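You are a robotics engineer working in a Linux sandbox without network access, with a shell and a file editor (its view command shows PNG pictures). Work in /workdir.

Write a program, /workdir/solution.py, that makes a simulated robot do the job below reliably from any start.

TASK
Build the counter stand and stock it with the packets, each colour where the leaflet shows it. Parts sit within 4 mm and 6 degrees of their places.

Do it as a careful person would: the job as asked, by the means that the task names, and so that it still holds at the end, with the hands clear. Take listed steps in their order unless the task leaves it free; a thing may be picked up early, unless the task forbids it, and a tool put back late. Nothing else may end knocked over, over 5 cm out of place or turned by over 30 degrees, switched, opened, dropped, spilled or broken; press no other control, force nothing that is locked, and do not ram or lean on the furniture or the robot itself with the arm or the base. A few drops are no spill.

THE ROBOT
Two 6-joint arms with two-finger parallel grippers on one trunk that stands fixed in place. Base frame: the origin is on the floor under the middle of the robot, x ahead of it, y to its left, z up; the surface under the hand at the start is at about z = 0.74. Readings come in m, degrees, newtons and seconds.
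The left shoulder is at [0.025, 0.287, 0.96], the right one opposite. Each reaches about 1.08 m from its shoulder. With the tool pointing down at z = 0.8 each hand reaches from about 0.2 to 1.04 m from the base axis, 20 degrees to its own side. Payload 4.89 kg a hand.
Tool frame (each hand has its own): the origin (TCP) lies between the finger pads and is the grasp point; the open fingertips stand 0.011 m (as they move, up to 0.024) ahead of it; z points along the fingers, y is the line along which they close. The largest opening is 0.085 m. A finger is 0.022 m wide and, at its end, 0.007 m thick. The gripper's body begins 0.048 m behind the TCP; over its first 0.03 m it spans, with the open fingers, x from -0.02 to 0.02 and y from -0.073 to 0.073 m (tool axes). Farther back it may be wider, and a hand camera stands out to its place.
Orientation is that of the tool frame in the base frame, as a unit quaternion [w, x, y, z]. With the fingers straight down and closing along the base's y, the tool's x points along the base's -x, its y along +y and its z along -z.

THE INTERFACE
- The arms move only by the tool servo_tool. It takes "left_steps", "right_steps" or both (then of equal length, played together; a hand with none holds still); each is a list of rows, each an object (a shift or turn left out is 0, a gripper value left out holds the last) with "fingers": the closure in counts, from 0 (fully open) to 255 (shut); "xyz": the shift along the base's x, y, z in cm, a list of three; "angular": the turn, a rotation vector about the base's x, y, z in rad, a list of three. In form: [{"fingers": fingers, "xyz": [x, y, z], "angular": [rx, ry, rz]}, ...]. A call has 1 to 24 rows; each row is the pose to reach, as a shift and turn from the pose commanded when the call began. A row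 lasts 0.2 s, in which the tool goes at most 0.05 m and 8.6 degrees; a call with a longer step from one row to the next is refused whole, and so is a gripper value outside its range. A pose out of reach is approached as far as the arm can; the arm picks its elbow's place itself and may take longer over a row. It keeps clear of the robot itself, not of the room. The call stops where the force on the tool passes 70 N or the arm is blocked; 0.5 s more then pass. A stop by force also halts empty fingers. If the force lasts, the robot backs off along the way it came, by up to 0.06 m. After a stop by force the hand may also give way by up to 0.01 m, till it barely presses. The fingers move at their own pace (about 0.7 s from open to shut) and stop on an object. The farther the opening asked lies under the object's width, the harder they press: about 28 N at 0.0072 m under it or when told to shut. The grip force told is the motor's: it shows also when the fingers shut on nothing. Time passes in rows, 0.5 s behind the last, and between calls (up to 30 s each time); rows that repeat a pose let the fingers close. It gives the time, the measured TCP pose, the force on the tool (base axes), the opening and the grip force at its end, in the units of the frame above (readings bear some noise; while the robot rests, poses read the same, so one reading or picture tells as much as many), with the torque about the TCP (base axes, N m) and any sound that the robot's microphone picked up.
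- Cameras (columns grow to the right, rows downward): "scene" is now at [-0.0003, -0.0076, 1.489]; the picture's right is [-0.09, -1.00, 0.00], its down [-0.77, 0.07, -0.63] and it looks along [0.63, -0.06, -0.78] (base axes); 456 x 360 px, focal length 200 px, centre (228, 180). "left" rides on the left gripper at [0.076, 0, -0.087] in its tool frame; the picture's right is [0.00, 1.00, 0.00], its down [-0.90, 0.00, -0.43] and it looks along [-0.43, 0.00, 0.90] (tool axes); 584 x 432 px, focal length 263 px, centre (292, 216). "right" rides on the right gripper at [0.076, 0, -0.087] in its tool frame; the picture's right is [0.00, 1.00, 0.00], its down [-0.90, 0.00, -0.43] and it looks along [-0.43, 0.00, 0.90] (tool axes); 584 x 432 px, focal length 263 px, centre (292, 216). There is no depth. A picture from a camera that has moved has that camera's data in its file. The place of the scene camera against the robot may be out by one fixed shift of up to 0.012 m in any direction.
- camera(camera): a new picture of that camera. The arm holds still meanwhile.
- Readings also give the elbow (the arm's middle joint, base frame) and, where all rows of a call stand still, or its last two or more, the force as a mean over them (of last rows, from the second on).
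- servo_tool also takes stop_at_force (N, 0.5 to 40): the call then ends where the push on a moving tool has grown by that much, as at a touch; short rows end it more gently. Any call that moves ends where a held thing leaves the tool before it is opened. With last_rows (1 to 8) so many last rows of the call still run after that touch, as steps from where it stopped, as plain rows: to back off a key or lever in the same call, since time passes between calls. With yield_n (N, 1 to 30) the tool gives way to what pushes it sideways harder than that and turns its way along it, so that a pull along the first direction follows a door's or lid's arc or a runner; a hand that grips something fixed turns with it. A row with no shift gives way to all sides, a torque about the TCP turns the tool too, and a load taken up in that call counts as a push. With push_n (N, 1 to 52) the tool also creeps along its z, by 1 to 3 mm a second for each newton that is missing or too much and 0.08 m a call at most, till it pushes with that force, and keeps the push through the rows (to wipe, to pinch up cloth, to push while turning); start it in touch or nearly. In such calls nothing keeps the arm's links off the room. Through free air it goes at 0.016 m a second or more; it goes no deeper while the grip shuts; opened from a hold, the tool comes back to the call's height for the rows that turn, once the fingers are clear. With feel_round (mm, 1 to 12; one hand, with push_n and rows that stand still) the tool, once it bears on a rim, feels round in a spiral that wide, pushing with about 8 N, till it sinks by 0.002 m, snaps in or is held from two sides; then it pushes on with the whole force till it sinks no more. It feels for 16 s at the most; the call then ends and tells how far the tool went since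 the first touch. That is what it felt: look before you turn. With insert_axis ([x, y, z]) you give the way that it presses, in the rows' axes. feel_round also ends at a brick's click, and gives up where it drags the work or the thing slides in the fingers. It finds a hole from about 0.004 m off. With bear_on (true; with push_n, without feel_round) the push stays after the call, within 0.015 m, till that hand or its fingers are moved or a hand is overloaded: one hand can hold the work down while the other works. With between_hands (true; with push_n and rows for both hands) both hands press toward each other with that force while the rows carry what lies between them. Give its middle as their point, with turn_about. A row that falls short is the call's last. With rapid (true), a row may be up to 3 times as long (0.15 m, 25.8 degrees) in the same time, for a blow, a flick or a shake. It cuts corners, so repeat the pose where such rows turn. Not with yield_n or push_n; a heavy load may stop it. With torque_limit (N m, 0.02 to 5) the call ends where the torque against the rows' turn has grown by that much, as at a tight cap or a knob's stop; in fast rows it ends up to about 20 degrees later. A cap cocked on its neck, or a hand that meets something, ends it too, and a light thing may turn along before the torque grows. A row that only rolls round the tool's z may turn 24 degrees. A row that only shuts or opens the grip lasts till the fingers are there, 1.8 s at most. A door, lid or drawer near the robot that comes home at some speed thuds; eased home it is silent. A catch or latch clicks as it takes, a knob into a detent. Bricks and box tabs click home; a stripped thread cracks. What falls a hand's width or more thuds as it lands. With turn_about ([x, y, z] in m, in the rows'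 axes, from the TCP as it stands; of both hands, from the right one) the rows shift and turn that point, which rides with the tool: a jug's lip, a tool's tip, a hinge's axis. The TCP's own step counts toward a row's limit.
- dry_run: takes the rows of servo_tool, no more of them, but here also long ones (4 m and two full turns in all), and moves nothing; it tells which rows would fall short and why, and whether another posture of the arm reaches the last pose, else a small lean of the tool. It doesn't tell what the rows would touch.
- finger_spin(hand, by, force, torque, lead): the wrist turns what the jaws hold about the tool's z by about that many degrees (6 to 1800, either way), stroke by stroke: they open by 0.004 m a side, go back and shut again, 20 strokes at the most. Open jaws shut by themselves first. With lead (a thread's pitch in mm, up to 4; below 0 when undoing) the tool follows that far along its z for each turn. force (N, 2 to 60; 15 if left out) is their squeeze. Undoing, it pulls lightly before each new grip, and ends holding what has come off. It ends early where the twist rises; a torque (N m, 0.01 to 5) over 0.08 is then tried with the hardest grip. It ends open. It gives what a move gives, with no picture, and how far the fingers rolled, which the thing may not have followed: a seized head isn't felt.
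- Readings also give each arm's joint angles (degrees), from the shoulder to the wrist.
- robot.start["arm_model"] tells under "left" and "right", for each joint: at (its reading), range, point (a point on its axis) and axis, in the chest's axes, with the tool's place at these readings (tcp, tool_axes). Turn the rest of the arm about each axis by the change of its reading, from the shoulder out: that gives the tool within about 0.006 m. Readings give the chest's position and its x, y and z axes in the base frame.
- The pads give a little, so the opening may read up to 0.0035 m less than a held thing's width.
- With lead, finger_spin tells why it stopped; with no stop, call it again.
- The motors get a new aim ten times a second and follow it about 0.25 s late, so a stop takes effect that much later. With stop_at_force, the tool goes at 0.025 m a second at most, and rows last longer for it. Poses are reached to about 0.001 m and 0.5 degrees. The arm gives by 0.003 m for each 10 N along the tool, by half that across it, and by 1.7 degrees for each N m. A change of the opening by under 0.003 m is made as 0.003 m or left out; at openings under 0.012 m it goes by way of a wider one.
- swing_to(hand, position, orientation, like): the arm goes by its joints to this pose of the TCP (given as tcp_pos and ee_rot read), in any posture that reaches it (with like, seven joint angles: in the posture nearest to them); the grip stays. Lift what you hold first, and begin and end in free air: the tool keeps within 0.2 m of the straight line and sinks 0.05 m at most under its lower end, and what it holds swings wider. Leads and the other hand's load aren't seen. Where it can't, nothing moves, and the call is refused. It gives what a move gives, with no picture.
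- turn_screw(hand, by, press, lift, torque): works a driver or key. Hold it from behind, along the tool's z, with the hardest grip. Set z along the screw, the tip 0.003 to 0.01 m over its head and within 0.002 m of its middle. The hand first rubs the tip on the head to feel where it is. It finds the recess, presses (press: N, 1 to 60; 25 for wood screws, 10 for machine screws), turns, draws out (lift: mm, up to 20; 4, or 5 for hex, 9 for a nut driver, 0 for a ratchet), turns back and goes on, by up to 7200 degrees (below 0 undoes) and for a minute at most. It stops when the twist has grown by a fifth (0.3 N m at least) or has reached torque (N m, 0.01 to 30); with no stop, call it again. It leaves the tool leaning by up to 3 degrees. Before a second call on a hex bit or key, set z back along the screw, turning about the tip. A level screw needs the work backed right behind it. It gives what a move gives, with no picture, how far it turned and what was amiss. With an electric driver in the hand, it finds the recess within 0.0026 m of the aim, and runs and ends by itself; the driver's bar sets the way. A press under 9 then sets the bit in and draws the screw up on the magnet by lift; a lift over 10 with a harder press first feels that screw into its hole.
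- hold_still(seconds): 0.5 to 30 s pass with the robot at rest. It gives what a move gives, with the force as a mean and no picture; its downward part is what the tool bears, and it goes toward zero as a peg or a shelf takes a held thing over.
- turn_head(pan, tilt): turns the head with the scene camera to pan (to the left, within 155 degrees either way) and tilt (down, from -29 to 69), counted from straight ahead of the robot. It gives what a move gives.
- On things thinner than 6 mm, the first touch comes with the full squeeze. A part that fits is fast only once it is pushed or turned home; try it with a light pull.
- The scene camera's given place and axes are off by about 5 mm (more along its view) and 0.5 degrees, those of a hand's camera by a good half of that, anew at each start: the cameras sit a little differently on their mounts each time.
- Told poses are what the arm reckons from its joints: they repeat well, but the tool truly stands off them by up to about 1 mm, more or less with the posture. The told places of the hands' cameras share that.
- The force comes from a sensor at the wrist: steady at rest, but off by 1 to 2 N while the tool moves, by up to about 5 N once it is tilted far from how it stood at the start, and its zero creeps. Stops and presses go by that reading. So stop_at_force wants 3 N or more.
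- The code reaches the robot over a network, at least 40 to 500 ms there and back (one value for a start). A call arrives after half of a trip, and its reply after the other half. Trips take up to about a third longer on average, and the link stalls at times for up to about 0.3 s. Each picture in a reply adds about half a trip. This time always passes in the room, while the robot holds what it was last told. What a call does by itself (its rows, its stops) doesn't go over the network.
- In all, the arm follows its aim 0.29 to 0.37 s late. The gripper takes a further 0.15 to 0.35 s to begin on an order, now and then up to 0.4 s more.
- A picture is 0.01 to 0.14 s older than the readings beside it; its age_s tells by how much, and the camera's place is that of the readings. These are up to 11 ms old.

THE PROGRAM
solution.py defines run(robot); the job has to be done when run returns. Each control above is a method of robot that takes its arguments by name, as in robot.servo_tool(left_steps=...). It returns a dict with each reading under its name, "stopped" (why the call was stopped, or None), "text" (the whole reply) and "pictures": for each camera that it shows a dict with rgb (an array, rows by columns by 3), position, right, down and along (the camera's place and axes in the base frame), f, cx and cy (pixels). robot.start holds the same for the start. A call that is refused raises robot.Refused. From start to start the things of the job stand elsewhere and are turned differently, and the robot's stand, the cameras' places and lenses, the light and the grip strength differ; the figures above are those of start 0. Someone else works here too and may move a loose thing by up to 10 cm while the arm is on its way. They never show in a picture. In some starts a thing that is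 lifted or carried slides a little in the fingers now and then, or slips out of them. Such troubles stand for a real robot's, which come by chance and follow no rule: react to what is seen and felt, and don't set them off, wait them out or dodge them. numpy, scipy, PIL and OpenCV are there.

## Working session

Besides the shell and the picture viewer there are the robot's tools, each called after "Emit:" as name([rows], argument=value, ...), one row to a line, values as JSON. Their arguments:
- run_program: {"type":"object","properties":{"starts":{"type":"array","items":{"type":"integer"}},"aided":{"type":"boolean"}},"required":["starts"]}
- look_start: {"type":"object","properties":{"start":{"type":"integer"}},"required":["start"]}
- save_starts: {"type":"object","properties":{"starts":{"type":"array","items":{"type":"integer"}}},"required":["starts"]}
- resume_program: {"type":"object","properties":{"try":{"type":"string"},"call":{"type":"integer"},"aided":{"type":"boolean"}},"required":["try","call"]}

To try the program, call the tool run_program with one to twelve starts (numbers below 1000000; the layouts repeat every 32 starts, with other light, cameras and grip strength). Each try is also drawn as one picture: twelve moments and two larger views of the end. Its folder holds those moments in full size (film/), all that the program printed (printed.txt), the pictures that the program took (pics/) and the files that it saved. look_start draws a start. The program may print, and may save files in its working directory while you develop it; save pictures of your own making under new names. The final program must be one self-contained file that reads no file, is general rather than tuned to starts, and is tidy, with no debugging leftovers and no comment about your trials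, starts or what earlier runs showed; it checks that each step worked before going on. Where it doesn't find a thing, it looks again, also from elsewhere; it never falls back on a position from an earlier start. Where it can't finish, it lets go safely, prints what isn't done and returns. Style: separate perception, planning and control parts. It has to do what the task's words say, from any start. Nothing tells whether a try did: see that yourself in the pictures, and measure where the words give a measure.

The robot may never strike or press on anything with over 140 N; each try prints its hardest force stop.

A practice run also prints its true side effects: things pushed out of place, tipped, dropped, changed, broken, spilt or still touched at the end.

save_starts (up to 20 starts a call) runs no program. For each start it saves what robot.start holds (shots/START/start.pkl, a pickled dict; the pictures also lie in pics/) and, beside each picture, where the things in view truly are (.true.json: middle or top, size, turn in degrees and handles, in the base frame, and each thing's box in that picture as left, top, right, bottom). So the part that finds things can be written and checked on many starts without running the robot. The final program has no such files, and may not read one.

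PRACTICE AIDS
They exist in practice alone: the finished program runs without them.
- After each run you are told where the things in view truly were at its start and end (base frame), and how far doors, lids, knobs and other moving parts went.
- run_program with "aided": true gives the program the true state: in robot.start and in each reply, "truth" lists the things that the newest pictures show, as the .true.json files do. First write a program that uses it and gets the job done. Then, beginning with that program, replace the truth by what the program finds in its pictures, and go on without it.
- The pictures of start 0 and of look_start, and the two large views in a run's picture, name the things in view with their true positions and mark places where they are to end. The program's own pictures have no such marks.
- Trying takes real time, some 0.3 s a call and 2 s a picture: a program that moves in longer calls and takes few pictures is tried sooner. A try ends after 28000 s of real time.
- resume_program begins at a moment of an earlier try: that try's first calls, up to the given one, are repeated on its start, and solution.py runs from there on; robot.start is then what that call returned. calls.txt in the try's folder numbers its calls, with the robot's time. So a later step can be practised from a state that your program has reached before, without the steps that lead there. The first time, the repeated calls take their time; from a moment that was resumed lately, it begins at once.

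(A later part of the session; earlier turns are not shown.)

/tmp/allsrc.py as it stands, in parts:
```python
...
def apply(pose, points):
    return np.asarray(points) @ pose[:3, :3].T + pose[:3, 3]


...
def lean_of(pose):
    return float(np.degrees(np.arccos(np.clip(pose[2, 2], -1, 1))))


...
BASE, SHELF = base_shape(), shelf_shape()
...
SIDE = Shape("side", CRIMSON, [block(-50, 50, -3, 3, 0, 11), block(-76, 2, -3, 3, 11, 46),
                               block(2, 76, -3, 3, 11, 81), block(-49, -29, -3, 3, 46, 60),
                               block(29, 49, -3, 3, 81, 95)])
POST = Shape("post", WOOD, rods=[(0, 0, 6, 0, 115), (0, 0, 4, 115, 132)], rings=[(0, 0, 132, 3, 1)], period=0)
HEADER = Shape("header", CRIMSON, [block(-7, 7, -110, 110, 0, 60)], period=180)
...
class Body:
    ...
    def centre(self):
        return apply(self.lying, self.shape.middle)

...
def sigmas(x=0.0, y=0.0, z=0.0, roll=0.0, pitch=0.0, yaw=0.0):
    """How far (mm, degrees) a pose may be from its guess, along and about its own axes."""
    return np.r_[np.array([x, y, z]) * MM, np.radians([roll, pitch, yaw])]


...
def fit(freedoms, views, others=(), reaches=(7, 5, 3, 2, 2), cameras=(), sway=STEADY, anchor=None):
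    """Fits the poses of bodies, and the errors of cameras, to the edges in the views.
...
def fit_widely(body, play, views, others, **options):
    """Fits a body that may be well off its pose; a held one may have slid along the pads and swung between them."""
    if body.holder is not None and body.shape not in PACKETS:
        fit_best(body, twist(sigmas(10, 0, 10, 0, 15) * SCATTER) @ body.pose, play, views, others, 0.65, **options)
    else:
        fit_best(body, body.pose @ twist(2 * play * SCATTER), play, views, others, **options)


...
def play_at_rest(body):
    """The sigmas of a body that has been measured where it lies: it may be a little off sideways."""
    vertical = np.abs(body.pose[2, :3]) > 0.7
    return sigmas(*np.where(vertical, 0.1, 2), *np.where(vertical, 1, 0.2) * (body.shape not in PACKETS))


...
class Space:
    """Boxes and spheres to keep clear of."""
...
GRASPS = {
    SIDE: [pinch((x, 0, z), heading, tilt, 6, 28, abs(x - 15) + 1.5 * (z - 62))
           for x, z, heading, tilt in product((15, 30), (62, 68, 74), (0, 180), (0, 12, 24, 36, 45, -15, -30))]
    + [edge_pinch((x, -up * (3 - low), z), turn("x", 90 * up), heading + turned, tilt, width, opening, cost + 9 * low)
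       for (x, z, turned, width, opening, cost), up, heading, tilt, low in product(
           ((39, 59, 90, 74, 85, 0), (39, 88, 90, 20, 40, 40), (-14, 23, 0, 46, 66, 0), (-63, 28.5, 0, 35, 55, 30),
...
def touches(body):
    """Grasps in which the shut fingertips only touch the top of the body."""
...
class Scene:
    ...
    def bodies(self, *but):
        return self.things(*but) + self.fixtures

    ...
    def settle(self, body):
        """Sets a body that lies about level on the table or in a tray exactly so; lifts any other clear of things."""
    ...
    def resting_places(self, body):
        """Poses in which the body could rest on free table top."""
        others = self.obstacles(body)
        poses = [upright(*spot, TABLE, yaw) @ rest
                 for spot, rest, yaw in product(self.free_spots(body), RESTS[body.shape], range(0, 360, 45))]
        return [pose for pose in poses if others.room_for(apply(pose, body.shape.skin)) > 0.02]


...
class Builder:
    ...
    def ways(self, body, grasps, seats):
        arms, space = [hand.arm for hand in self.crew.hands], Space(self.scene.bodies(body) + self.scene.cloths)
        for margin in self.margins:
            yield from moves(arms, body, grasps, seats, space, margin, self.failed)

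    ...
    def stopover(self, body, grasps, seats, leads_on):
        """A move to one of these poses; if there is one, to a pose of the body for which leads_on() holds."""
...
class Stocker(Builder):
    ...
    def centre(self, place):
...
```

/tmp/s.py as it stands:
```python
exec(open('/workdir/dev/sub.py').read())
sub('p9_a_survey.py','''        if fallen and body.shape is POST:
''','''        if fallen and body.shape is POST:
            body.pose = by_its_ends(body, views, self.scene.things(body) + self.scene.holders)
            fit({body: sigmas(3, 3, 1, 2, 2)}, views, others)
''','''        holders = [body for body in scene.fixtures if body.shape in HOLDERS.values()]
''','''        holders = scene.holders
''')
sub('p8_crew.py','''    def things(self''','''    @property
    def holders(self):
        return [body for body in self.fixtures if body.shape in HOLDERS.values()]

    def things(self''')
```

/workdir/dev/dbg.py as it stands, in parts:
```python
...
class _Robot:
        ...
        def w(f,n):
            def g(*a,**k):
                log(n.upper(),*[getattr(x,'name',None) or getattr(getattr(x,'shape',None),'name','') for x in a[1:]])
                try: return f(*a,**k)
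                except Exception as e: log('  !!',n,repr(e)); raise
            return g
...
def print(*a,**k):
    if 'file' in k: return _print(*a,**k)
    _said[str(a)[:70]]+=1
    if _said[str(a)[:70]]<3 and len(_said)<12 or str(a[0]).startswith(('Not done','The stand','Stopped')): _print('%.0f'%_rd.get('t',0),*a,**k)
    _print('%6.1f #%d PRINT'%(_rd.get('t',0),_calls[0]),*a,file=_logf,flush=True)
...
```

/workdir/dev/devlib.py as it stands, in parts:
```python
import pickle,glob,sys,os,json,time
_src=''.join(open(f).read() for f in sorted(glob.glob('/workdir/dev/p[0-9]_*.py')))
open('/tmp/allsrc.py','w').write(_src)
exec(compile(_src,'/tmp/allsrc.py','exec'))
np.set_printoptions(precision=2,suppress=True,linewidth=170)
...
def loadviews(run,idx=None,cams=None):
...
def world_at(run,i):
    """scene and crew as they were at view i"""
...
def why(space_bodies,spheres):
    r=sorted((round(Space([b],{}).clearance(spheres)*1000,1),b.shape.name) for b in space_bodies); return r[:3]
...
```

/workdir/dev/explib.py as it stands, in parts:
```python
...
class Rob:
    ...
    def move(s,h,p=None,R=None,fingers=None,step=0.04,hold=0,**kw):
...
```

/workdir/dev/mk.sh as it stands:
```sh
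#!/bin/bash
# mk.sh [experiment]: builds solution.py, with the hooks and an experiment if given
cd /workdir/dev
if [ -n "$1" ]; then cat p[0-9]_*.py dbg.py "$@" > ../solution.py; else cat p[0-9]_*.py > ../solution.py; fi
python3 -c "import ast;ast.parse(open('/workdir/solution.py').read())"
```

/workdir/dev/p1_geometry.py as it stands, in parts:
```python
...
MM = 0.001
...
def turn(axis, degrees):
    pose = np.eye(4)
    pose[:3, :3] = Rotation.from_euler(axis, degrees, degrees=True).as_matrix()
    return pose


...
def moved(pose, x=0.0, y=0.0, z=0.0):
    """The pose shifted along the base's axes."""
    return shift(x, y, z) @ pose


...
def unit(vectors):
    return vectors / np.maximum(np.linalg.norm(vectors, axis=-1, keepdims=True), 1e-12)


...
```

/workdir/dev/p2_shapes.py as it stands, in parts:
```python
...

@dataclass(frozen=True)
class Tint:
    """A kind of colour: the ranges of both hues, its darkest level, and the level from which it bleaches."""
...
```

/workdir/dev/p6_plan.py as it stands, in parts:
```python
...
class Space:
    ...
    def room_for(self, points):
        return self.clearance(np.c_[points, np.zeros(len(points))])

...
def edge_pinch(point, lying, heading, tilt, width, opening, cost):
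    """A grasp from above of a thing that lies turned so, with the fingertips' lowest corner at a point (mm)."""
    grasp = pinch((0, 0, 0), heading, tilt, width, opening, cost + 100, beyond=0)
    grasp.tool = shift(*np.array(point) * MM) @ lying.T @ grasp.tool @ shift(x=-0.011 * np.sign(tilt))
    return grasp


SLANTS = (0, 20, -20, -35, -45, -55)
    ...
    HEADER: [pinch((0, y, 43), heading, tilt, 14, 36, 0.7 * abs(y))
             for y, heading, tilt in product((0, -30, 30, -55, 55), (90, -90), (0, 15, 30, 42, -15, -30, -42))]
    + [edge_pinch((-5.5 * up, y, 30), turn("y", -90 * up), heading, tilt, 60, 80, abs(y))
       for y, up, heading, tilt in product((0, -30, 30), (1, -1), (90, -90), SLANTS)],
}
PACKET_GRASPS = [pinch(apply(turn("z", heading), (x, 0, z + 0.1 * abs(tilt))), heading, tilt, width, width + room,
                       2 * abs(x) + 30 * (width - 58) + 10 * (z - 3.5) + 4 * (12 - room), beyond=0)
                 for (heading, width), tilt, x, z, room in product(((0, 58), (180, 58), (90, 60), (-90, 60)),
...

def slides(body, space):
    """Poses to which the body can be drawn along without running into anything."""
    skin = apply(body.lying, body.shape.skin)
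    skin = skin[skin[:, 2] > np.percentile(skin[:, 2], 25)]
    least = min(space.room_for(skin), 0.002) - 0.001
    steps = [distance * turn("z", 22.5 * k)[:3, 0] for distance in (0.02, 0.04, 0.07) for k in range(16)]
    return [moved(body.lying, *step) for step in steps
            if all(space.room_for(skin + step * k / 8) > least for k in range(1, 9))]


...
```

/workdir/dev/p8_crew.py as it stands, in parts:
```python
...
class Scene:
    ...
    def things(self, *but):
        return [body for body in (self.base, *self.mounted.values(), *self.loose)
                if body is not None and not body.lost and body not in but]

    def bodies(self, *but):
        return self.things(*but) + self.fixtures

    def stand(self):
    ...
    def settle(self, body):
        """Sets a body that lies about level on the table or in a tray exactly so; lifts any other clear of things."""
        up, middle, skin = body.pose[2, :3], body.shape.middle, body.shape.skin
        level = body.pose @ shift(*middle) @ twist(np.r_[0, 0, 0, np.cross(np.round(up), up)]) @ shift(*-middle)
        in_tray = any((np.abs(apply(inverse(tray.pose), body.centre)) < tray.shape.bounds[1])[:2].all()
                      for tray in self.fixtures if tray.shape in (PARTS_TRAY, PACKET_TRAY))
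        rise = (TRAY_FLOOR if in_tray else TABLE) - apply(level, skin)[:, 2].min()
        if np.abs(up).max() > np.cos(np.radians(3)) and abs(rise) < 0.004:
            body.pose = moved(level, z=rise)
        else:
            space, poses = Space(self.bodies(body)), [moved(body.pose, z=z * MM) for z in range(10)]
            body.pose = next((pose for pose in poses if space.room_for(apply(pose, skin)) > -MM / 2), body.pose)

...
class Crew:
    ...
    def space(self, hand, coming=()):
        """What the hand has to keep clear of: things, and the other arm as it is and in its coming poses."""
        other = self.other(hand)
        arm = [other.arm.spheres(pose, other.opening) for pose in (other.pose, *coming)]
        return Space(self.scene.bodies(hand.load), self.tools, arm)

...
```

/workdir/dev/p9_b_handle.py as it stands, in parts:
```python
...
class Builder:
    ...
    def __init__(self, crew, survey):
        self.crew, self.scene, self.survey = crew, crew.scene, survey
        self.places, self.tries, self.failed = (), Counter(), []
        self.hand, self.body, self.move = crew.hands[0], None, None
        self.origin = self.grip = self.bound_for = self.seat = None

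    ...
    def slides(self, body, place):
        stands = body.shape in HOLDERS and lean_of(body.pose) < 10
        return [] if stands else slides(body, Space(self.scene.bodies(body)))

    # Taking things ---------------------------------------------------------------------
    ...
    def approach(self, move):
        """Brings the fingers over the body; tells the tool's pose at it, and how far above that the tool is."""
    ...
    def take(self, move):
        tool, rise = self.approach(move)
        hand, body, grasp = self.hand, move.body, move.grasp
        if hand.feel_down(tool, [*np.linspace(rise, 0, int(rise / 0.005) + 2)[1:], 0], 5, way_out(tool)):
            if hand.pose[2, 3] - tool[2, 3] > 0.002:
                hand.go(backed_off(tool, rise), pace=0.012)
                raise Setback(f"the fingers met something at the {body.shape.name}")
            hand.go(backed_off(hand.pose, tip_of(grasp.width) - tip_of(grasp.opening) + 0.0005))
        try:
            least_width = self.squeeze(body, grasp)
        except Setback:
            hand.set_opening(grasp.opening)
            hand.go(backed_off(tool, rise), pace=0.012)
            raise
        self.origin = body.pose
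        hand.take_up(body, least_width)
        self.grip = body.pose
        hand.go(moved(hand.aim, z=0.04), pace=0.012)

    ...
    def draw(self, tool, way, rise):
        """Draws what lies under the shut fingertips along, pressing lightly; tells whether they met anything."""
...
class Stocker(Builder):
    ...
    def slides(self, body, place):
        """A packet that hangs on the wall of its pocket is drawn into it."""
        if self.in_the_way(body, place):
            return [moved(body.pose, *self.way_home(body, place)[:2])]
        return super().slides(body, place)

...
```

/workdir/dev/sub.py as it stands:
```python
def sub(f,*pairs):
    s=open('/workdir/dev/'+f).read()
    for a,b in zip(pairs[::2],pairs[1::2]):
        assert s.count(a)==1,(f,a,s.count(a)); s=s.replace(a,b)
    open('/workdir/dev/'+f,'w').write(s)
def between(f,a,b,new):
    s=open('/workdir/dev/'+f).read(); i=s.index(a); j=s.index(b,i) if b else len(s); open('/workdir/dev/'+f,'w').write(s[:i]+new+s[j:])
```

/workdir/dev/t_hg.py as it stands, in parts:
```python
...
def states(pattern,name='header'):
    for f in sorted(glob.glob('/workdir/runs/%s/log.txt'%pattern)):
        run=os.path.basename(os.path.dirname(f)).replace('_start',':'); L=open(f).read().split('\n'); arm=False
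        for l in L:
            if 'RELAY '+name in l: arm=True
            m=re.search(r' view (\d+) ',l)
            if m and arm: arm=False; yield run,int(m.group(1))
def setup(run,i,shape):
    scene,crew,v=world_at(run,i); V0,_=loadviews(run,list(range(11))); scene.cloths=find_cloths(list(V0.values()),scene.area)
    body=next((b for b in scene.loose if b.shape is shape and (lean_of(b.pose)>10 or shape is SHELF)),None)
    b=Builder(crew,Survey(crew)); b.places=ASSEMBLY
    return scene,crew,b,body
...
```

```bash
cd /workdir/dev; cat > t_hz.py <<'EOF'
exec(open('/workdir/dev/t_hg.py').read().split("if __name__")[0])
TN={'post':'sign post','side':'stepped side','shelf':'pocket shelf','header':'header sign'}
for name,shape in (('header',HEADER),('side',SIDE),('post',POST),('shelf',SHELF)):
    seen={}
    for run,i in states(sys.argv[1],name):
        seen[run]=seen.get(run,0)+1
        if seen[run]>int(sys.argv[2]): continue
        try: scene,crew,v=world_at(run,i)
        except Exception as e: continue
        body=next((b for b in scene.loose if b.shape is shape and lean_of(b.pose)>10 and not b.holder),None)
        if body is None: continue
        V,_=loadviews(run,[i-3,i-2,i-1]); views=list(V.values())
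        T=[np.array(t['centre']) for w in views for t in w.truth or [] if t['name']==TN[name]]
        if not T: continue
        t=min(T,key=lambda c:np.linalg.norm(c-body.centre)); c0=body.centre.copy()
        sp=Space(scene.bodies(body))
        fit_widely(body, sigmas(4, 4, 3, 1.5, 1.5, 1.5), views, scene.bodies(body))
        sk=apply(body.pose,shape.skin)
        print(name,run,i,'used',np.round((c0-t)*1000,1),'free fit',np.round((body.centre-t)*1000,1),'m %.2f'%body.matched,why(scene.bodies(body),np.c_[sk,0*sk[:,0]])[:2],flush=True)
EOF
python3 t_hz.py '0[23][0-9]*' 6 2>&1 | tail -90
```

```text
header 032:412 150 used [ 1.4 -1.3  5.5] free fit [ 0.4  0.1 -0.4] m 0.97 [(-2.8, 'leaflet'), (-1.9, 'base')]
header 036:423 89 used [ 0.1 -0.7 -0.5] free fit [ 0.4 -0.6 -1.3] m 0.85 [(-0.5, 'room'), (4.1, 'base')]
header 036:423 92 used [ 0.1 -0.8 -0.4] free fit [ 0.4 -0.7 -1.2] m 0.84 [(-0.6, 'room'), (4.2, 'base')]
header 036:423 96 used [ 0.6 -0.4 -0.9] free fit [ 0.5 -0.7 -0.5] m 0.99 [(-0.9, 'room'), (1.0, 'leaflet')]
header 036:426 89 used [-0.2 -1.4  3. ] free fit [ 0.3 -1.1 -0.7] m 0.87 [(-1.8, 'leaflet'), (-0.3, 'tray')]
header 036:426 93 used [-0.  -0.8 -1. ] free fit [ 0.  -0.8 -1. ] m 0.96 [(-5.1, 'leaflet'), (-1.5, 'tray')]
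header 036:426 104 used [-1.6  0.1  4.9] free fit [-0.  -1.  -0.8] m 0.97 [(-2.9, 'base'), (-1.6, 'leaflet')]
header 036:426 108 used [-2.7  1.5  8. ] free fit [-0.1 -0.5 -0.5] m 0.97 [(-3.1, 'leaflet'), (-1.6, 'base')]
header 036:426 112 used [-0.  -1.  -0.7] free fit [-0.  -1.  -0.8] m 0.97 [(-5.9, 'leaflet'), (-1.0, 'room')]
header 036:426 116 used [-0.6 -1.1 -0.6] free fit [-0.6 -1.1 -0.6] m 0.95 [(-3.1, 'base'), (-2.0, 'leaflet')]
header 036:429 91 used [-0.2 -0.   3.1] free fit [-0.3 -0.3  0.2] m 0.95 [(-1.9, 'green packet'), (-1.8, 'green packet')]
header 036:435 89 used [-3.3  0.8  1.5] free fit [-0.4 -0.2 -1.6] m 0.93 [(-2.8, 'leaflet'), (-2.5, 'tray')]
header 036:435 93 used [-1.8 -0.1 -2.3] free fit [ 0.1  0.1 -2.4] m 0.70 [(-11.8, 'leaflet'), (-2.0, 'holder')]
header 036:435 97 used [ 0.3  0.  -2.1] free fit [ 0.2 -0.1 -1.2] m 0.97 [(-14.4, 'leaflet'), (-2.3, 'holder')]
header 036:435 101 used [-0.5 -0.4 -2.7] free fit [ 0.5 -0.7 -1.2] m 0.86 [(-14.2, 'leaflet'), (-2.2, 'holder')]
header 036:435 105 used [-0.9 -0.3 -0.7] free fit [ 0.6 -0.3 -0.4] m 0.91 [(-15.2, 'leaflet'), (-1.4, 'holder')]
header 036:435 109 used [ 0.6 -0.4 -0.9] free fit [ 0.6 -0.5 -1. ] m 0.89 [(-15.7, 'leaflet'), (-1.3, 'holder')]
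header 036:438 102 used [ 0.7  0.  -0.9] free fit [ 0.8  0.  -0.9] m 0.95 [(0.1, 'room'), (0.3, 'shelf')]
header 036:441 95 used [-0.  -0.7 -0.3] free fit [-0.  -0.7 -0.4] m 0.96 [(-16.4, 'leaflet'), (-4.0, 'green packet')]
side 021:100 163 used [ 103.3 -150.8  -19.6] free fit [ 103.5 -150.5  -19.8] m 0.96 [(-17.6, 'room'), (-3.2, 'header')]
side 021:100 166 used [ 104.7 -149.9  -20.8] free fit [ 104.7 -149.9  -20.8] m 0.91 [(-19.1, 'room'), (-4.8, 'header')]
side 021:100 169 used [ 106.5 -149.1  -22.3] free fit [ 107.3 -148.9  -23.1] m 0.97 [(-22.1, 'room'), (-7.0, 'header')]
side 021:100 172 used [ 106.9 -149.2  -22.9] free fit [ 107.  -149.1  -22.9] m 0.97 [(-21.9, 'room'), (-7.0, 'header')]
side 021:100 175 used [ 106.9 -149.   -23. ] free fit [ 107.3 -149.   -23.4] m 0.98 [(-22.4, 'room'), (-7.0, 'header')]
side 021:100 178 used [ 106.9 -149.2  -22.9] free fit [ 106.9 -149.2  -22.9] m 0.95 [(-21.8, 'room'), (-6.9, 'header')]
side 032:111 39 used [ 0.5 -0.9  0.5] free fit [ 0.7 -1.  -1.2] m 0.92 [(-1.6, 'base'), (0.8, 'shelf')]
post 020:75 75 used [-0.3  1.2 -1.2] free fit [-0.4  1.2 -1.6] m 0.99 [(-0.6, 'tray'), (2.9, 'room')]
post 020:75 83 used [ 0.6  1.2 -3. ] free fit [ 1.   1.1 -3.8] m 0.68 [(-4.0, 'room'), (105.6, 'base')]
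post 020:75 86 used [ 0.6  1.5 -4.2] free fit [ 0.6  1.4 -4.6] m 0.70 [(-6.6, 'room'), (99.3, 'base')]
post 020:75 89 used [ 2.2  0.6 -6.3] free fit [ 1.6  0.4 -5.3] m 0.64 [(-8.2, 'room'), (87.8, 'base')]
post 020:75 92 used [ 2.6  0.4 -6.8] free fit [ 2.3  0.4 -6.5] m 0.71 [(-10.3, 'room'), (77.6, 'base')]
post 020:75 95 used [ 2.2  0.6 -7.4] free fit [ 0.1  0.9 -3.8] m 0.66 [(-4.6, 'room'), (71.6, 'base')]
post 021:98 87 used [-158.9  -36.6  -48. ] free fit [-158.9  -36.5  -46.1] m 0.74 [(1.9, 'rack'), (12.7, 'tray')]
post 021:98 100 used [-117.3  449.4   -5.9] free fit [-117.3  449.3   -6.4] m 0.71 [(-1.2, 'rack'), (4.6, 'tray')]
post 021:98 103 used [-117.3  450.3    1.6] free fit [-117.2  449.9    3.5] m 0.72 [(2.4, 'rack'), (13.4, 'tray')]
post 021:98 106 used [-117.4  449.4   -6. ] free fit [-117.4  449.9   -6.2] m 0.72 [(-1.6, 'rack'), (4.9, 'tray')]
post 021:98 109 used [-117.4  450.2    2.4] free fit [-117.4  449.8    4.2] m 0.74 [(3.2, 'rack'), (14.2, 'tray')]
post 021:98 112 used [-117.6  449.4   -5.8] free fit [-117.6  449.3   -5.8] m 0.64 [(-1.2, 'rack'), (5.2, 'tray')]
post 021:99 89 used [-6.9 -2.4 12. ] free fit [-7.6 -2.1 11.9] m 0.79 [(8.1, 'tray'), (10.7, 'room')]
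post 021:99 122 used [-215.   309.6    7.3] free fit [-215.   309.6    7.1] m 0.75 [(-1.3, 'rack'), (5.2, 'tray')]
post 021:99 128 used [-211.   311.2    2.1] free fit [-213.3  311.1   13.9] m 0.61 [(-0.2, 'rack'), (10.7, 'tray')]
post 021:99 131 used [-193.4  319.     2.1] free fit [-193.4  320.     2. ] m 0.50 [(-1.0, 'rack'), (-0.1, 'tray')]
post 021:99 146 used [-256.2  316.     7.1] free fit [-256.2  316.     7.3] m 0.69 [(-2.8, 'rack'), (1.6, 'tray')]
post 025:104 68 used [ 0.4  0.2 -0.2] free fit [ 0.4  0.2 -1. ] m 0.90 [(-0.6, 'tray'), (0.3, 'base')]
post 025:104 103 used [ 0.1 -0.6 -0.9] free fit [ 0.1 -0.6 -0.8] m 1.00 [(0.2, 'tray'), (3.7, 'room')]
post 025:105 71 used [-0.5 -0.3 -0.5] free fit [-0.5 -0.3 -0.5] m 0.84 [(0.3, 'tray'), (0.4, 'room')]
post 025:105 106 used [ 0.6 -0.4 -0.9] free fit [ 0.5 -0.3 -0.6] m 1.00 [(0.5, 'tray'), (4.0, 'room')]
post 025:107 121 used [-0.1 25.8  0.3] free fit [-0.3 18.5  0.2] m 0.72 [(0.2, 'tray'), (3.7, 'room')]
post 025:107 130 used [ 6.2  0.1 -7.4] free fit [ 0.9  0.1 -1.9] m 0.74 [(-3.7, 'room'), (77.7, 'base')]
post 025:109 69 used [-0.1  0.2  0.7] free fit [0.1 0.3 0.1] m 0.80 [(-0.3, 'tray'), (0.2, 'room')]
post 027:106 75 used [-0.2 -0.3  0.8] free fit [ 0.2 -0.4 -0.7] m 0.80 [(-1.3, 'tray'), (2.2, 'room')]
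post 027:107 69 used [ 0.9  0.4 -5.4] free fit [ 0.9  0.5 -5.4] m 0.76 [(-8.5, 'room'), (-1.8, 'leaflet')]
post 027:107 73 used [-0.1  0.8 -1.3] free fit [-0.3  0.8 -0.7] m 0.82 [(-4.8, 'room'), (-0.8, 'leaflet')]
post 027:107 77 used [ 0.2  0.6 -2.1] free fit [ 0.4  0.7 -2.7] m 0.81 [(-5.9, 'room'), (-1.6, 'leaflet')]
post 027:107 81 used [ 0.3  0.7 -2.1] free fit [ 0.3  0.7 -2. ] m 0.84 [(-5.4, 'room'), (-1.3, 'leaflet')]
post 027:107 85 used [ 0.2  0.4 -3.8] free fit [ 0.3  0.4 -4.2] m 0.81 [(-8.8, 'room'), (-2.2, 'leaflet')]
post 027:107 89 used [ 0.   0.8 -1.4] free fit [ 0.   0.8 -1.2] m 0.80 [(-4.5, 'room'), (-0.9, 'leaflet')]
post 027:110 141 used [-0.4 -1.4 -1.3] free fit [-0.5 -1.7 -1.5] m 0.91 [(-3.0, 'room'), (-1.9, 'tray')]
post 027:110 196 used [ 0.3  0.2 -2.5] free fit [-0.1  1.2 -1. ] m 0.72 [(-0.1, 'room'), (6.6, 'base')]
post 027:110 200 used [ 1.   1.2 -1.6] free fit [ 0.7  1.5 -0.4] m 0.84 [(0.9, 'room'), (27.3, 'base')]
post 027:112 71 used [0.3 0.8 0.5] free fit [0.4 0.8 0.5] m 0.89 [(-0.0, 'tray'), (3.6, 'room')]
post 027:112 75 used [0.5 0.9 0.3] free fit [0.6 0.8 0. ] m 0.89 [(-0.5, 'tray'), (3.3, 'room')]
post 027:112 79 used [0.5 0.9 0.2] free fit [0.5 0.9 0.2] m 0.91 [(-0.4, 'tray'), (3.5, 'room')]
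post 027:112 83 used [0.3 1.4 0.6] free fit [0.3 1.5 0.7] m 0.90 [(0.1, 'tray'), (4.1, 'room')]
post 027:112 87 used [0.5 1.1 0.4] free fit [0.6 0.8 0.2] m 0.89 [(-0.4, 'tray'), (3.5, 'room')]
post 027:112 91 used [0.5 0.4 0.4] free fit [0.5 0.9 0.4] m 0.89 [(-0.2, 'tray'), (3.7, 'room')]
post 030:107 69 used [-0.3  1.1 -1.6] free fit [-0.5  1.1 -1.4] m 0.72 [(-0.0, 'room'), (4.6, 'base')]
post 030:108 103 used [ 0.8 -0.   1.8] free fit [ 2.2  0.7 -2.6] m 0.80 [(-3.0, 'base'), (11.4, 'room')]
post 030:108 148 used [ 0.1 -5.1  1.2] free fit [  0.7 -10.2  -1.3] m 0.78 [(-1.2, 'tray'), (2.1, 'base')]
post 030:111 103 used [-0.6  2.9 -4.7] free fit [-0.2  0.  -0.5] m 0.74 [(-1.2, 'base'), (2.3, 'side')]
post 030:111 107 used [-0.2  0.1 -0.4] free fit [ 0.8 -0.1 -3.2] m 0.74 [(-2.5, 'base'), (2.2, 'side')]
post 030:111 234 used [-4.4 -6.7  1.1] free fit [-4.5 -7.4 -1. ] m 0.63 [(-2.0, 'base'), (1.6, 'side')]
post 030:112 103 used [0.4 1.  0.1] free fit [ 0.4  0.9 -0.5] m 0.69 [(0.1, 'base'), (1.4, 'side')]
post 030:112 152 used [-0.2  1.3  0.6] free fit [ 0.1  1.2 -0.3] m 0.84 [(-0.4, 'room'), (-0.4, 'tray')]
post 030:113 69 used [-0.7 -0.   1.1] free fit [ 0.1 -0.5 -0.7] m 0.88 [(-1.3, 'tray'), (4.6, 'base')]
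post 030:113 130 used [-17.1  -2.9  -3.5] free fit [-17.1  -2.9  -3.5] m 0.73 [(0.5, 'room'), (11.0, 'base')]
post 030:113 152 used [-0.1  0.   0.6] free fit [-0.   0.1 -0.1] m 0.76 [(-0.8, 'room'), (20.9, 'base')]
shelf 020:82 77 used [ 0.4  0.3 -5. ] free fit [ 0.4  0.7 -4.8] m 0.77 [(-2.0, 'room'), (-1.6, 'tray')]
shelf 020:82 80 used [ 0.3  0.2 -5.1] free fit [ 0.4  0.1 -4. ] m 0.75 [(-1.5, 'tray'), (-0.9, 'room')]
shelf 020:82 83 used [ 0.4  0.3 -4.9] free fit [ 0.5  0.  -3.7] m 0.80 [(-1.6, 'tray'), (-0.7, 'room')]
shelf 020:82 86 used [ 0.4  0.2 -5. ] free fit [ 0.5  0.1 -3.8] m 0.77 [(-1.6, 'tray'), (-0.6, 'room')]
shelf 020:82 89 used [ 0.4  0.3 -5.1] free fit [ 0.5  0.3 -4. ] m 0.75 [(-1.6, 'tray'), (-0.8, 'room')]
shelf 020:82 92 used [ 0.3  0.1 -5. ] free fit [ 0.4 -0.1 -3.9] m 0.80 [(-1.5, 'tray'), (-1.2, 'room')]
shelf 020:85 44 used [ 0.1  0.6 -2.4] free fit [ 0.1  1.  -2.4] m 0.74 [(-1.6, 'tray'), (0.6, 'room')]
shelf 020:85 47 used [ 0.1  0.4 -2.9] free fit [ 0.2  0.5 -1.3] m 0.76 [(-1.7, 'tray'), (1.4, 'room')]
shelf 020:85 50 used [-0.2  0.3 -3. ] free fit [-0.3  0.  -3. ] m 0.76 [(-1.7, 'tray'), (-0.6, 'room')]
shelf 020:85 53 used [ 0.2  0.4 -3. ] free fit [ 0.1  0.8 -1.4] m 0.74 [(-1.7, 'tray'), (1.6, 'room')]
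shelf 020:85 56 used [ 0.1  0.3 -2.8] free fit [ 0.1  0.6 -1.3] m 0.77 [(-1.7, 'tray'), (1.5, 'room')]
shelf 020:85 59 used [-0.1  0.5 -2.9] free fit [-0.1  0.5 -1.2] m 0.75 [(-1.7, 'tray'), (1.1, 'room')]
shelf 030:111 141 used [ 0.7  0.6 -0.7] free fit [ 0.7  0.6 -0.7] m 0.95 [(0.3, 'base'), (0.4, 'side')]
```

```bash
cd /workdir/dev; mkdir -p bak27; cp p[0-9]_*.py bak27/; cat > /tmp/ed.py <<'EOF'
exec(open('/workdir/dev/sub.py').read())
sub('p8_crew.py','''        return self.things(*but) + self.fixtures
''','''        return self.things(*but) + [body for body in self.fixtures if body not in but]
''','''            space, poses = Space(self.bodies(body)), [moved(body.pose, z=z * MM) for z in range(10)]
''','''            space, poses = Space(self.bodies(body, self.leaflet)), [moved(body.pose, z=z * MM) for z in range(10)]
''')
sub('p6_plan.py','''             for y, heading, tilt in product((0, -30, 30, -55, 55), (90, -90), (0, 15, 30, 42, -15, -30, -42))]
    + [edge_pinch((-5.5 * up, y, 30), turn("y", -90 * up), heading, tilt, 60, 80, abs(y))
       for y, up, heading, tilt in product((0, -30, 30), (1, -1), (90, -90), SLANTS)],
''','''             for y, heading, tilt in product((0, -30, 30, -55, 55), (90, -90), (0, 15, 30, 42, -15, -30, -42))]
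    + [edge_pinch(((low - 7) * up, y, 30), turn("y", -90 * up), heading, tilt, 60, 60 + room,
                  abs(y) + 9 * (low - 1.5) + 4 * (20 - room))
       for y, up, heading, tilt, low, room in product(range(-96, 97, 24), (1, -1), (90, -90), SLANTS, (1.5, 6),
                                                      (20, 9))],
''')
between('p6_plan.py','def slides(body, space):','@dataclass\nclass Move:','''def slides(body, obstacles, earlier):
    """Poses to which the body can be drawn along without running into anything.

    The earlier ways, each a start and a step, are not taken again.
    """
    def clear(step):
        swept = np.concatenate([skin + step * k / 8 for k in range(1, 9)])
        return all(space.room_for(swept) > least for space, least in limits)

    def new(step):
        return not any(np.linalg.norm(body.centre - start) < 0.012 and unit(step) @ unit(way) > 0.85
                       for start, way in earlier)

    skin = apply(body.lying, body.shape.skin)
    skin = skin[skin[:, 2] > np.percentile(skin[:, 2], 25)]
    spaces = [Space([obstacle]) for obstacle in obstacles]
    limits = [(space, min(room, 0.002) - 0.001) for space in spaces if (room := space.room_for(skin)) < 0.08]
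    steps = [distance * turn("z", 22.5 * k)[:3, 0] for distance in (0.02, 0.04, 0.07) for k in range(16)]
    return [moved(body.lying, *step) for step in steps if new(step) and clear(step)]


''')
sub('p9_b_handle.py','''        self.places, self.tries, self.failed = (), Counter(), []
''','''        self.places, self.tries, self.failed, self.dragged = (), Counter(), [], []
''','''        return [] if stands else slides(body, Space(self.scene.bodies(body)))
''','''        return [] if stands else slides(body, self.scene.bodies(body) + self.scene.cloths, self.dragged)
''','''        tool, rise = self.approach(move)
        if self.draw(tool, (move.seat - move.body.pose)[:3, 3], rise):
''','''        tool, rise = self.approach(move)
        way = (move.seat - move.body.pose)[:3, 3]
        self.dragged.append((move.body.centre, way))
        if self.draw(tool, way, rise):
''')
EOF
cat sub.py; python3 /tmp/ed.py; grep -n "class Body" -A45 p3_fit.py p2_shapes.py p1_geometry.py | head -70; grep -n "def find_cloths" -A28 p4*.py
```

```text
def sub(f,*pairs):
    s=open('/workdir/dev/'+f).read()
    for a,b in zip(pairs[::2],pairs[1::2]):
        assert s.count(a)==1,(f,a,s.count(a)); s=s.replace(a,b)
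    open('/workdir/dev/'+f,'w').write(s)
def between(f,a,b,new):
    s=open('/workdir/dev/'+f).read(); i=s.index(a); j=s.index(b,i) if b else len(s); open('/workdir/dev/'+f,'w').write(s[:i]+new+s[j:])
p3_fit.py:150:class Body:
p3_fit.py-151-    """A thing and its pose: in the robot's frame, on another body, or in the named hand's tool frame.
p3_fit.py-152-
p3_fit.py-153-    Of a lost one, the pose is the last one known.
p3_fit.py-154-    """
p3_fit.py-155-    shape: Shape
p3_fit.py-156-    pose: np.ndarray
p3_fit.py-157-    parent: "Body" = None
p3_fit.py-158-    holder: str = None
p3_fit.py-159-    lost: bool = False
p3_fit.py-160-    seen: int = 0
p3_fit.py-161-    matched: float = 0.0
p3_fit.py-162-
p3_fit.py-163-    def pose_with(self, tools):
p3_fit.py-164-        if self.holder is not None:
p3_fit.py-165-            return tools[self.holder] @ self.pose
p3_fit.py-166-        return self.pose if self.parent is None else self.parent.pose @ self.pose
p3_fit.py-167-
p3_fit.py-168-    @property
p3_fit.py-169-    def merit(self):
p3_fit.py-170-        """How much the last fit spoke for the pose."""
p3_fit.py-171-        return self.seen * (self.matched - 0.4)
p3_fit.py-172-
p3_fit.py-173-    @property
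p3_fit.py-174-    def lying(self):
p3_fit.py-175-        """The pose in the robot's frame, of a body that isn't held."""
p3_fit.py-176-        return self.pose_with({})
p3_fit.py-177-
p3_fit.py-178-    @property
p3_fit.py-179-    def centre(self):
p3_fit.py-180-        return apply(self.lying, self.shape.middle)
p3_fit.py-181-
p3_fit.py-182-    def free(self, tools=None):
p3_fit.py-183-        """Takes the body off its parent or out of its hand, where it is."""
p3_fit.py-184-        self.pose, self.parent, self.holder = self.pose_with(tools), None, None
p3_fit.py-185-
p3_fit.py-186-
p3_fit.py-187-def hidden(points, eye, bodies, tools):
p3_fit.py-188-    """Which points the bodies hide from the eye."""
p3_fit.py-189-    result = np.zeros(len(points), bool)
p3_fit.py-190-    for body in bodies if len(points) else ():
p3_fit.py-191-        to_body = inverse(body.pose_with(tools))
p3_fit.py-192-        start = apply(to_body, points)
p3_fit.py-193-        way = apply(to_body, eye) - start
p3_fit.py-194-        way = np.where(np.abs(way) < 1e-9, 1e-9, way)[:, None, :]
p3_fit.py-195-        low = (body.shape.opaque[:, 0] + 1e-4 - start[:, None, :]) / way
p4_find.py:22:def find_cloths(views, area):
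p4_find.py-23-    """The purple cloths in the area, as low boxes that hide nothing."""
p4_find.py-24-    step, corner = 0.01, np.r_[area[0], TABLE]
p4_find.py-25-    size = np.ceil((area[1] - area[0]) / step).astype(int)
p4_find.py-26-    flats = [view.flattened(view.tinted(PURPLE), shift(*corner + 0.01 * UP), size, step) for view in views]
p4_find.py-27-    patches, count = label(sum((share - 0.4) * shown for share, shown in flats) > 0)
p4_find.py-28-    cloths = []
p4_find.py-29-    for cells in (np.argwhere(patches == index + 1) for index in range(count)):
p4_find.py-30-        rows = [step * np.pad(cells[cells[:, 0] == row], ((0, 0), (0, 1))) for row in np.unique(cells[:, 0])]
p4_find.py-31-        boxes = [(row[0] - (step / 2, step / 2, 0), row[-1] + (step / 2, step / 2, 0.03)) for row in rows]
p4_find.py-32-        if len(cells) > 50:
p4_find.py-33-            cloths.append(Body(Shape("cloth", film=boxes), shift(*corner)))
p4_find.py-34-    return cloths
p4_find.py-35-
p4_find.py-36-
p4_find.py-37-def around(point, radius):
p4_find.py-38-    """A square area, as its lowest and highest x and y."""
p4_find.py-39-    return np.array([point[:2] - radius, point[:2] + radius])
p4_find.py-40-
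p4_find.py-41-
p4_find.py-42-def evidence(view, shape, known=()):
p4_find.py-43-    """How well each pixel suits a further body of the shape, and which pixels count.
p4_find.py-44-
p4_find.py-45-    Known things of its colour are blanked out; but before the base a post still shows as a narrow bright strip.
p4_find.py-46-    """
p4_find.py-47-    share, covers = view.tinted(shape.tint), [body for body in known if body.shape.tint in (shape.tint, None)]
p4_find.py-48-    for base in [body for body in covers if body.shape is BASE]:
p4_find.py-49-        width = int(0.0125 * view.focal / np.linalg.norm(view.pose[:3, 3] - base.centre)) | 1
p4_find.py-50-        ridges = cv2.morphologyEx(np.log(view.image[..., 0] + 6), cv2.MORPH_TOPHAT, np.ones((width, width)))
```

```bash
cd /workdir/dev; sed -i "s#glob.glob('/workdir/dev/p\[0-9\]_\*.py')#glob.glob('/workdir/dev/'+os.environ.get('SRC','')+'p[0-9]_*.py')#; s#open('/tmp/allsrc.py','w').write(_src)#_f='/tmp/allsrc%s.py'%os.environ.get('SRC','').strip('/'); open(_f,'w').write(_src)#; s#compile(_src,'/tmp/allsrc.py','exec')#compile(_src,_f,'exec')#" devlib.py; head -5 devlib.py; nproc
cat > t_dec.py <<'EOF'
exec(open('/workdir/dev/t_hg.py').read().split("if __name__")[0])
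name=sys.argv[1]; shape={'post':POST,'side':SIDE,'shelf':SHELF,'header':HEADER}[name]; seen={}
for run,i in states(sys.argv[2],name):
    seen[run]=seen.get(run,0)+1
    if seen[run]>int(sys.argv[3]): continue
    try: scene,crew,b,body=setup(run,i,shape)
    except Exception as e: continue
    if body is None or body.holder: continue
    if shape is SHELF: body=max((x for x in scene.loose if x.shape is SHELF),key=lambda x:lean_of(x.pose))
    if shape is HEADER:
        V,_=loadviews(run,[i-3,i-2,i-1]); views=list(V.values()); others=scene.bodies(body)
        fit_widely(body, sigmas(4, 4, 3, 1.5, 1.5, 1.5), views, others); scene.settle(body); fit({body: play_at_rest(body)}, views, others)
    place=next((p for p in b.vacant if p.shape is shape),None)
    R=scene.resting_places(body); t0=time.time(); m=next(b.ways(body,GRASPS[shape],R),None)
    if m: out='grip c%.0f'%m.grasp.cost
    else:
        S=b.slides(body,place); ok=[]
        def leads():
            ok.append(any(b.ways(body,GRASPS[shape],R))); return ok[-1]
        m=b.stopover(body,touches(body),S,leads)
        out='%d slides, %s %s'%(len(S),'none' if m is None else 'drag' if ok[-1] else 'BLIND',m and np.round((m.seat-body.pose)[:2,3]*1000))
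    print(run,i,out,'%.0fs'%(time.time()-t0),flush=True)
EOF
export OMP_NUM_THREADS=1 OPENBLAS_NUM_THREADS=1
(SRC=bak27/ timeout 550 python3 t_dec.py header '0[23]*' 6 > /tmp/h_old.txt 2>&1 &); (timeout 550 python3 t_dec.py header '0[23]*' 6 > /tmp/h_new.txt 2>&1 &) ; (SRC=bak27/ timeout 550 python3 t_dec.py post '0[23][05-9]*' 3 > /tmp/p_old.txt 2>&1 &); timeout 550 python3 t_dec.py post '0[23][05-9]*' 3 > /tmp/p_new.txt 2>&1; while pgrep -f t_dec.py >/dev/null; do sleep 3; done; paste /tmp/h_old.txt /tmp/h_new.txt | column -t -s$'\t'; paste /tmp/p_old.txt /tmp/p_new.txt | column -t -s$'\t'
```

```text
import pickle,glob,sys,os,json,time
_src=''.join(open(f).read() for f in sorted(glob.glob('/workdir/dev/'+os.environ.get('SRC','')+'p[0-9]_*.py')))
_f='/tmp/allsrc%s.py'%os.environ.get('SRC','').strip('/'); open(_f,'w').write(_src)
exec(compile(_src,_f,'exec'))
np.set_printoptions(precision=2,suppress=True,linewidth=170)
2bash: column: command not found
bash: column: command not found
```

```bash
cd /workdir/dev; paste /tmp/h_old.txt /tmp/h_new.txt | expand -t 56; echo;  paste /tmp/p_old.txt /tmp/p_new.txt | expand -t 56
```

```text
025:106 141 grip c120 0s                                025:106 141 grip c120 1s
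025:106 192 grip c120 0s                                025:106 192 grip c120 1s
025:107 203 19 slides, drag [20.  0.] 6s                025:107 203 grip c200 1s
025:107 207 19 slides, drag [20.  0.] 6s                025:107 207 grip c200 1s
025:107 211 19 slides, drag [20.  0.] 6s                025:107 211 grip c200 1s
025:107 215 19 slides, drag [20.  0.] 6s                025:107 215 grip c200 1s
025:107 223 19 slides, drag [20.  0.] 7s                025:107 223 grip c200 1s
025:107 227 19 slides, drag [20.  0.] 7s                025:107 227 grip c200 1s
032:412 117 4 slides, drag [ -8. -18.] 1s               032:412 117 grip c256 2s
032:412 121 4 slides, BLIND [ -8. -18.] 3s              032:412 121 grip c300 2s
032:412 138 7 slides, BLIND [ -8. -18.] 4s              032:412 138 grip c300 2s
032:412 142 4 slides, BLIND [ -8. -18.] 3s              032:412 142 grip c260 1s
032:412 146 3 slides, drag [ -8. -18.] 1s               032:412 146 grip c216 1s
032:412 150 grip c150 0s                                032:412 150 grip c188 1s
036:423 89 14 slides, none None 1s                      036:423 89 14 slides, none None 7s
036:423 92 14 slides, none None 1s                      036:423 92 14 slides, none None 7s
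036:423 96 17 slides, none None 1s                      036:423 96 grip c268 2s
036:426 89 4 slides, drag [ -8. -18.] 3s                036:426 89 grip c260 2s
036:426 93 15 slides, drag [-37. -15.] 6s               036:426 93 3 slides, BLIND [ 0. 20.] 20s
036:426 104 2 slides, BLIND [  0. -20.] 2s              036:426 104 2 slides, BLIND [  0. -20.] 19s
036:426 108 2 slides, BLIND [  0. -20.] 2s              036:426 108 0 slides, none None 6s
036:426 112 14 slides, drag [-20.   0.] 4s              036:426 112 0 slides, none None 6s
036:426 116 3 slides, BLIND [ 0. 20.] 3s                036:426 116 grip c300 6s
036:429 91 grip c150 0s                                 036:429 91 grip c178 1s
036:435 89 18 slides, drag [ 0. 20.] 4s                 036:435 89 grip c256 2s
036:435 93 25 slides, BLIND [ 0. 20.] 17s               036:435 93 grip c232 4s
036:435 97 25 slides, drag [-37.  15.] 10s              036:435 97 16 slides, drag [-8. 18.] 20s
036:435 101 25 slides, drag [-18.   8.] 6s              036:435 101 15 slides, drag [-8. 18.] 19s
036:435 105 25 slides, drag [-18.   8.] 5s              036:435 105 15 slides, drag [-14.  14.] 14s
036:435 109 26 slides, drag [-20.   0.] 6s              036:435 109 16 slides, drag [-14.  14.] 15s
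036:438 102 grip c120 0s                                036:438 102 grip c120 0s
036:441 95 grip c150 0s                                 036:441 95 grip c144 0s

020:75 75 grip c208 1s                                  020:75 75 grip c208 1s
020:75 83 grip c232 2s                                  020:75 83 grip c232 2s
020:75 86 48 slides, BLIND [20.  0.] 122s               020:75 86 48 slides, BLIND [20.  0.] 121s
025:104 68 grip c168 0s                                 025:104 68 grip c168 0s
025:104 103 grip c158 1s                                025:104 103 grip c158 1s
025:105 71 grip c182 0s                                 025:105 71 grip c182 0s
025:105 106 grip c158 1s                                025:105 106 grip c158 1s
025:107 121 grip c158 3s                                025:107 121 grip c158 3s
025:107 130 48 slides, BLIND [20.  0.] 93s              025:107 130 48 slides, BLIND [20.  0.] 94s
025:109 69 grip c168 0s                                 025:109 69 grip c168 0s
027:106 75 grip c135 1s                                 027:106 75 grip c135 1s
027:107 69 10 slides, drag [ 0. 40.] 3s                 027:107 69 3 slides, drag [ 0. 40.] 2s
027:107 73 8 slides, drag [ 0. 20.] 1s                  027:107 73 4 slides, drag [ 0. 20.] 1s
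027:107 77 9 slides, drag [ 0. 20.] 1s                  027:107 77 4 slides, drag [ 0. 20.] 1s
027:110 141 grip c192 0s                                027:110 141 grip c192 0s
027:110 196 28 slides, none None 1s                     027:110 196 26 slides, none None 1s
027:110 200 39 slides, none None 1s                     027:110 200 36 slides, none None 1s
027:112 71 grip c218 1s                                 027:112 71 grip c218 1s
027:112 75 grip c218 1s                                 027:112 75 grip c218 1s
027:112 79 grip c218 1s                                 027:112 79 grip c218 1s
030:107 69 grip c206 0s                                 030:107 69 grip c206 0s
030:108 103 grip c159 0s                                030:108 103 grip c159 1s
030:108 148 grip c158 1s                                030:108 148 grip c158 0s
030:111 103 31 slides, drag [-15. -37.] 33s             030:111 103 9 slides, BLIND [ 0. 20.] 13s
030:111 107 grip c168 1s                                030:111 107 grip c168 1s
030:111 234 grip c172 1s                                030:111 234 grip c172 1s
030:112 103 grip c192 1s                                030:112 103 grip c192 1s
030:112 152 grip c192 0s                                030:112 152 grip c192 0s
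030:113 69 grip c158 1s                                 030:113 69 grip c158 1s
030:113 130 29 slides, none None 1s                     030:113 130 29 slides, none None 1s
030:113 152 37 slides, none None 1s                     030:113 152 37 slides, none None 1s
```

```bash
cd /workdir/dev; cat > /tmp/ed.py <<'EOF'
exec(open('/workdir/dev/sub.py').read())
sub('p6_plan.py','''def slides(body, obstacles, earlier):
    """Poses to which the body can be drawn along without running into anything.
''','''def slides(body, spaces, earlier):
    """Poses to which the body can be drawn along without running into anything in these spaces.
''','''    spaces = [Space([obstacle]) for obstacle in obstacles]
    limits = [(space, min(room, 0.002) - 0.001) for space in spaces if (room := space.room_for(skin)) < 0.08]
''','''    limits = [(space, min(space.room_for(skin), 0.002) - 0.001) for space in spaces]
''')
sub('p9_b_handle.py','''        return [] if stands else slides(body, self.scene.bodies(body) + self.scene.cloths, self.dragged)
''','''        spaces = [Space(bodies) for bodies in (self.scene.bodies(body), self.scene.cloths) if bodies]
        return [] if stands else slides(body, spaces, self.dragged)
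''')
EOF
python3 /tmp/ed.py; export OMP_NUM_THREADS=1 OPENBLAS_NUM_THREADS=1; (timeout 400 python3 t_dec.py header '036*42[36]' 6 > /tmp/h_new.txt 2>&1 &) ; timeout 400 python3 t_dec.py post '030*111' 3; while pgrep -f t_dec.py >/dev/null; do sleep 3; done; cat /tmp/h_new.txt
```

```text
030:111 103 31 slides, drag [-15. -37.] 27s
030:111 107 grip c168 1s
030:111 234 grip c172 1s
036:423 89 14 slides, none None 4s
036:423 92 14 slides, none None 3s
036:423 96 grip c268 1s
036:426 89 grip c260 1s
036:426 93 9 slides, drag [-8. 18.] 9s
036:426 104 2 slides, BLIND [  0. -20.] 10s
036:426 108 0 slides, none None 4s
036:426 112 7 slides, drag [-14. -14.] 8s
036:426 116 grip c300 3s
```

```bash
cd /workdir/dev; ./mk.sh e_head.py
```

```text
(no output)
```

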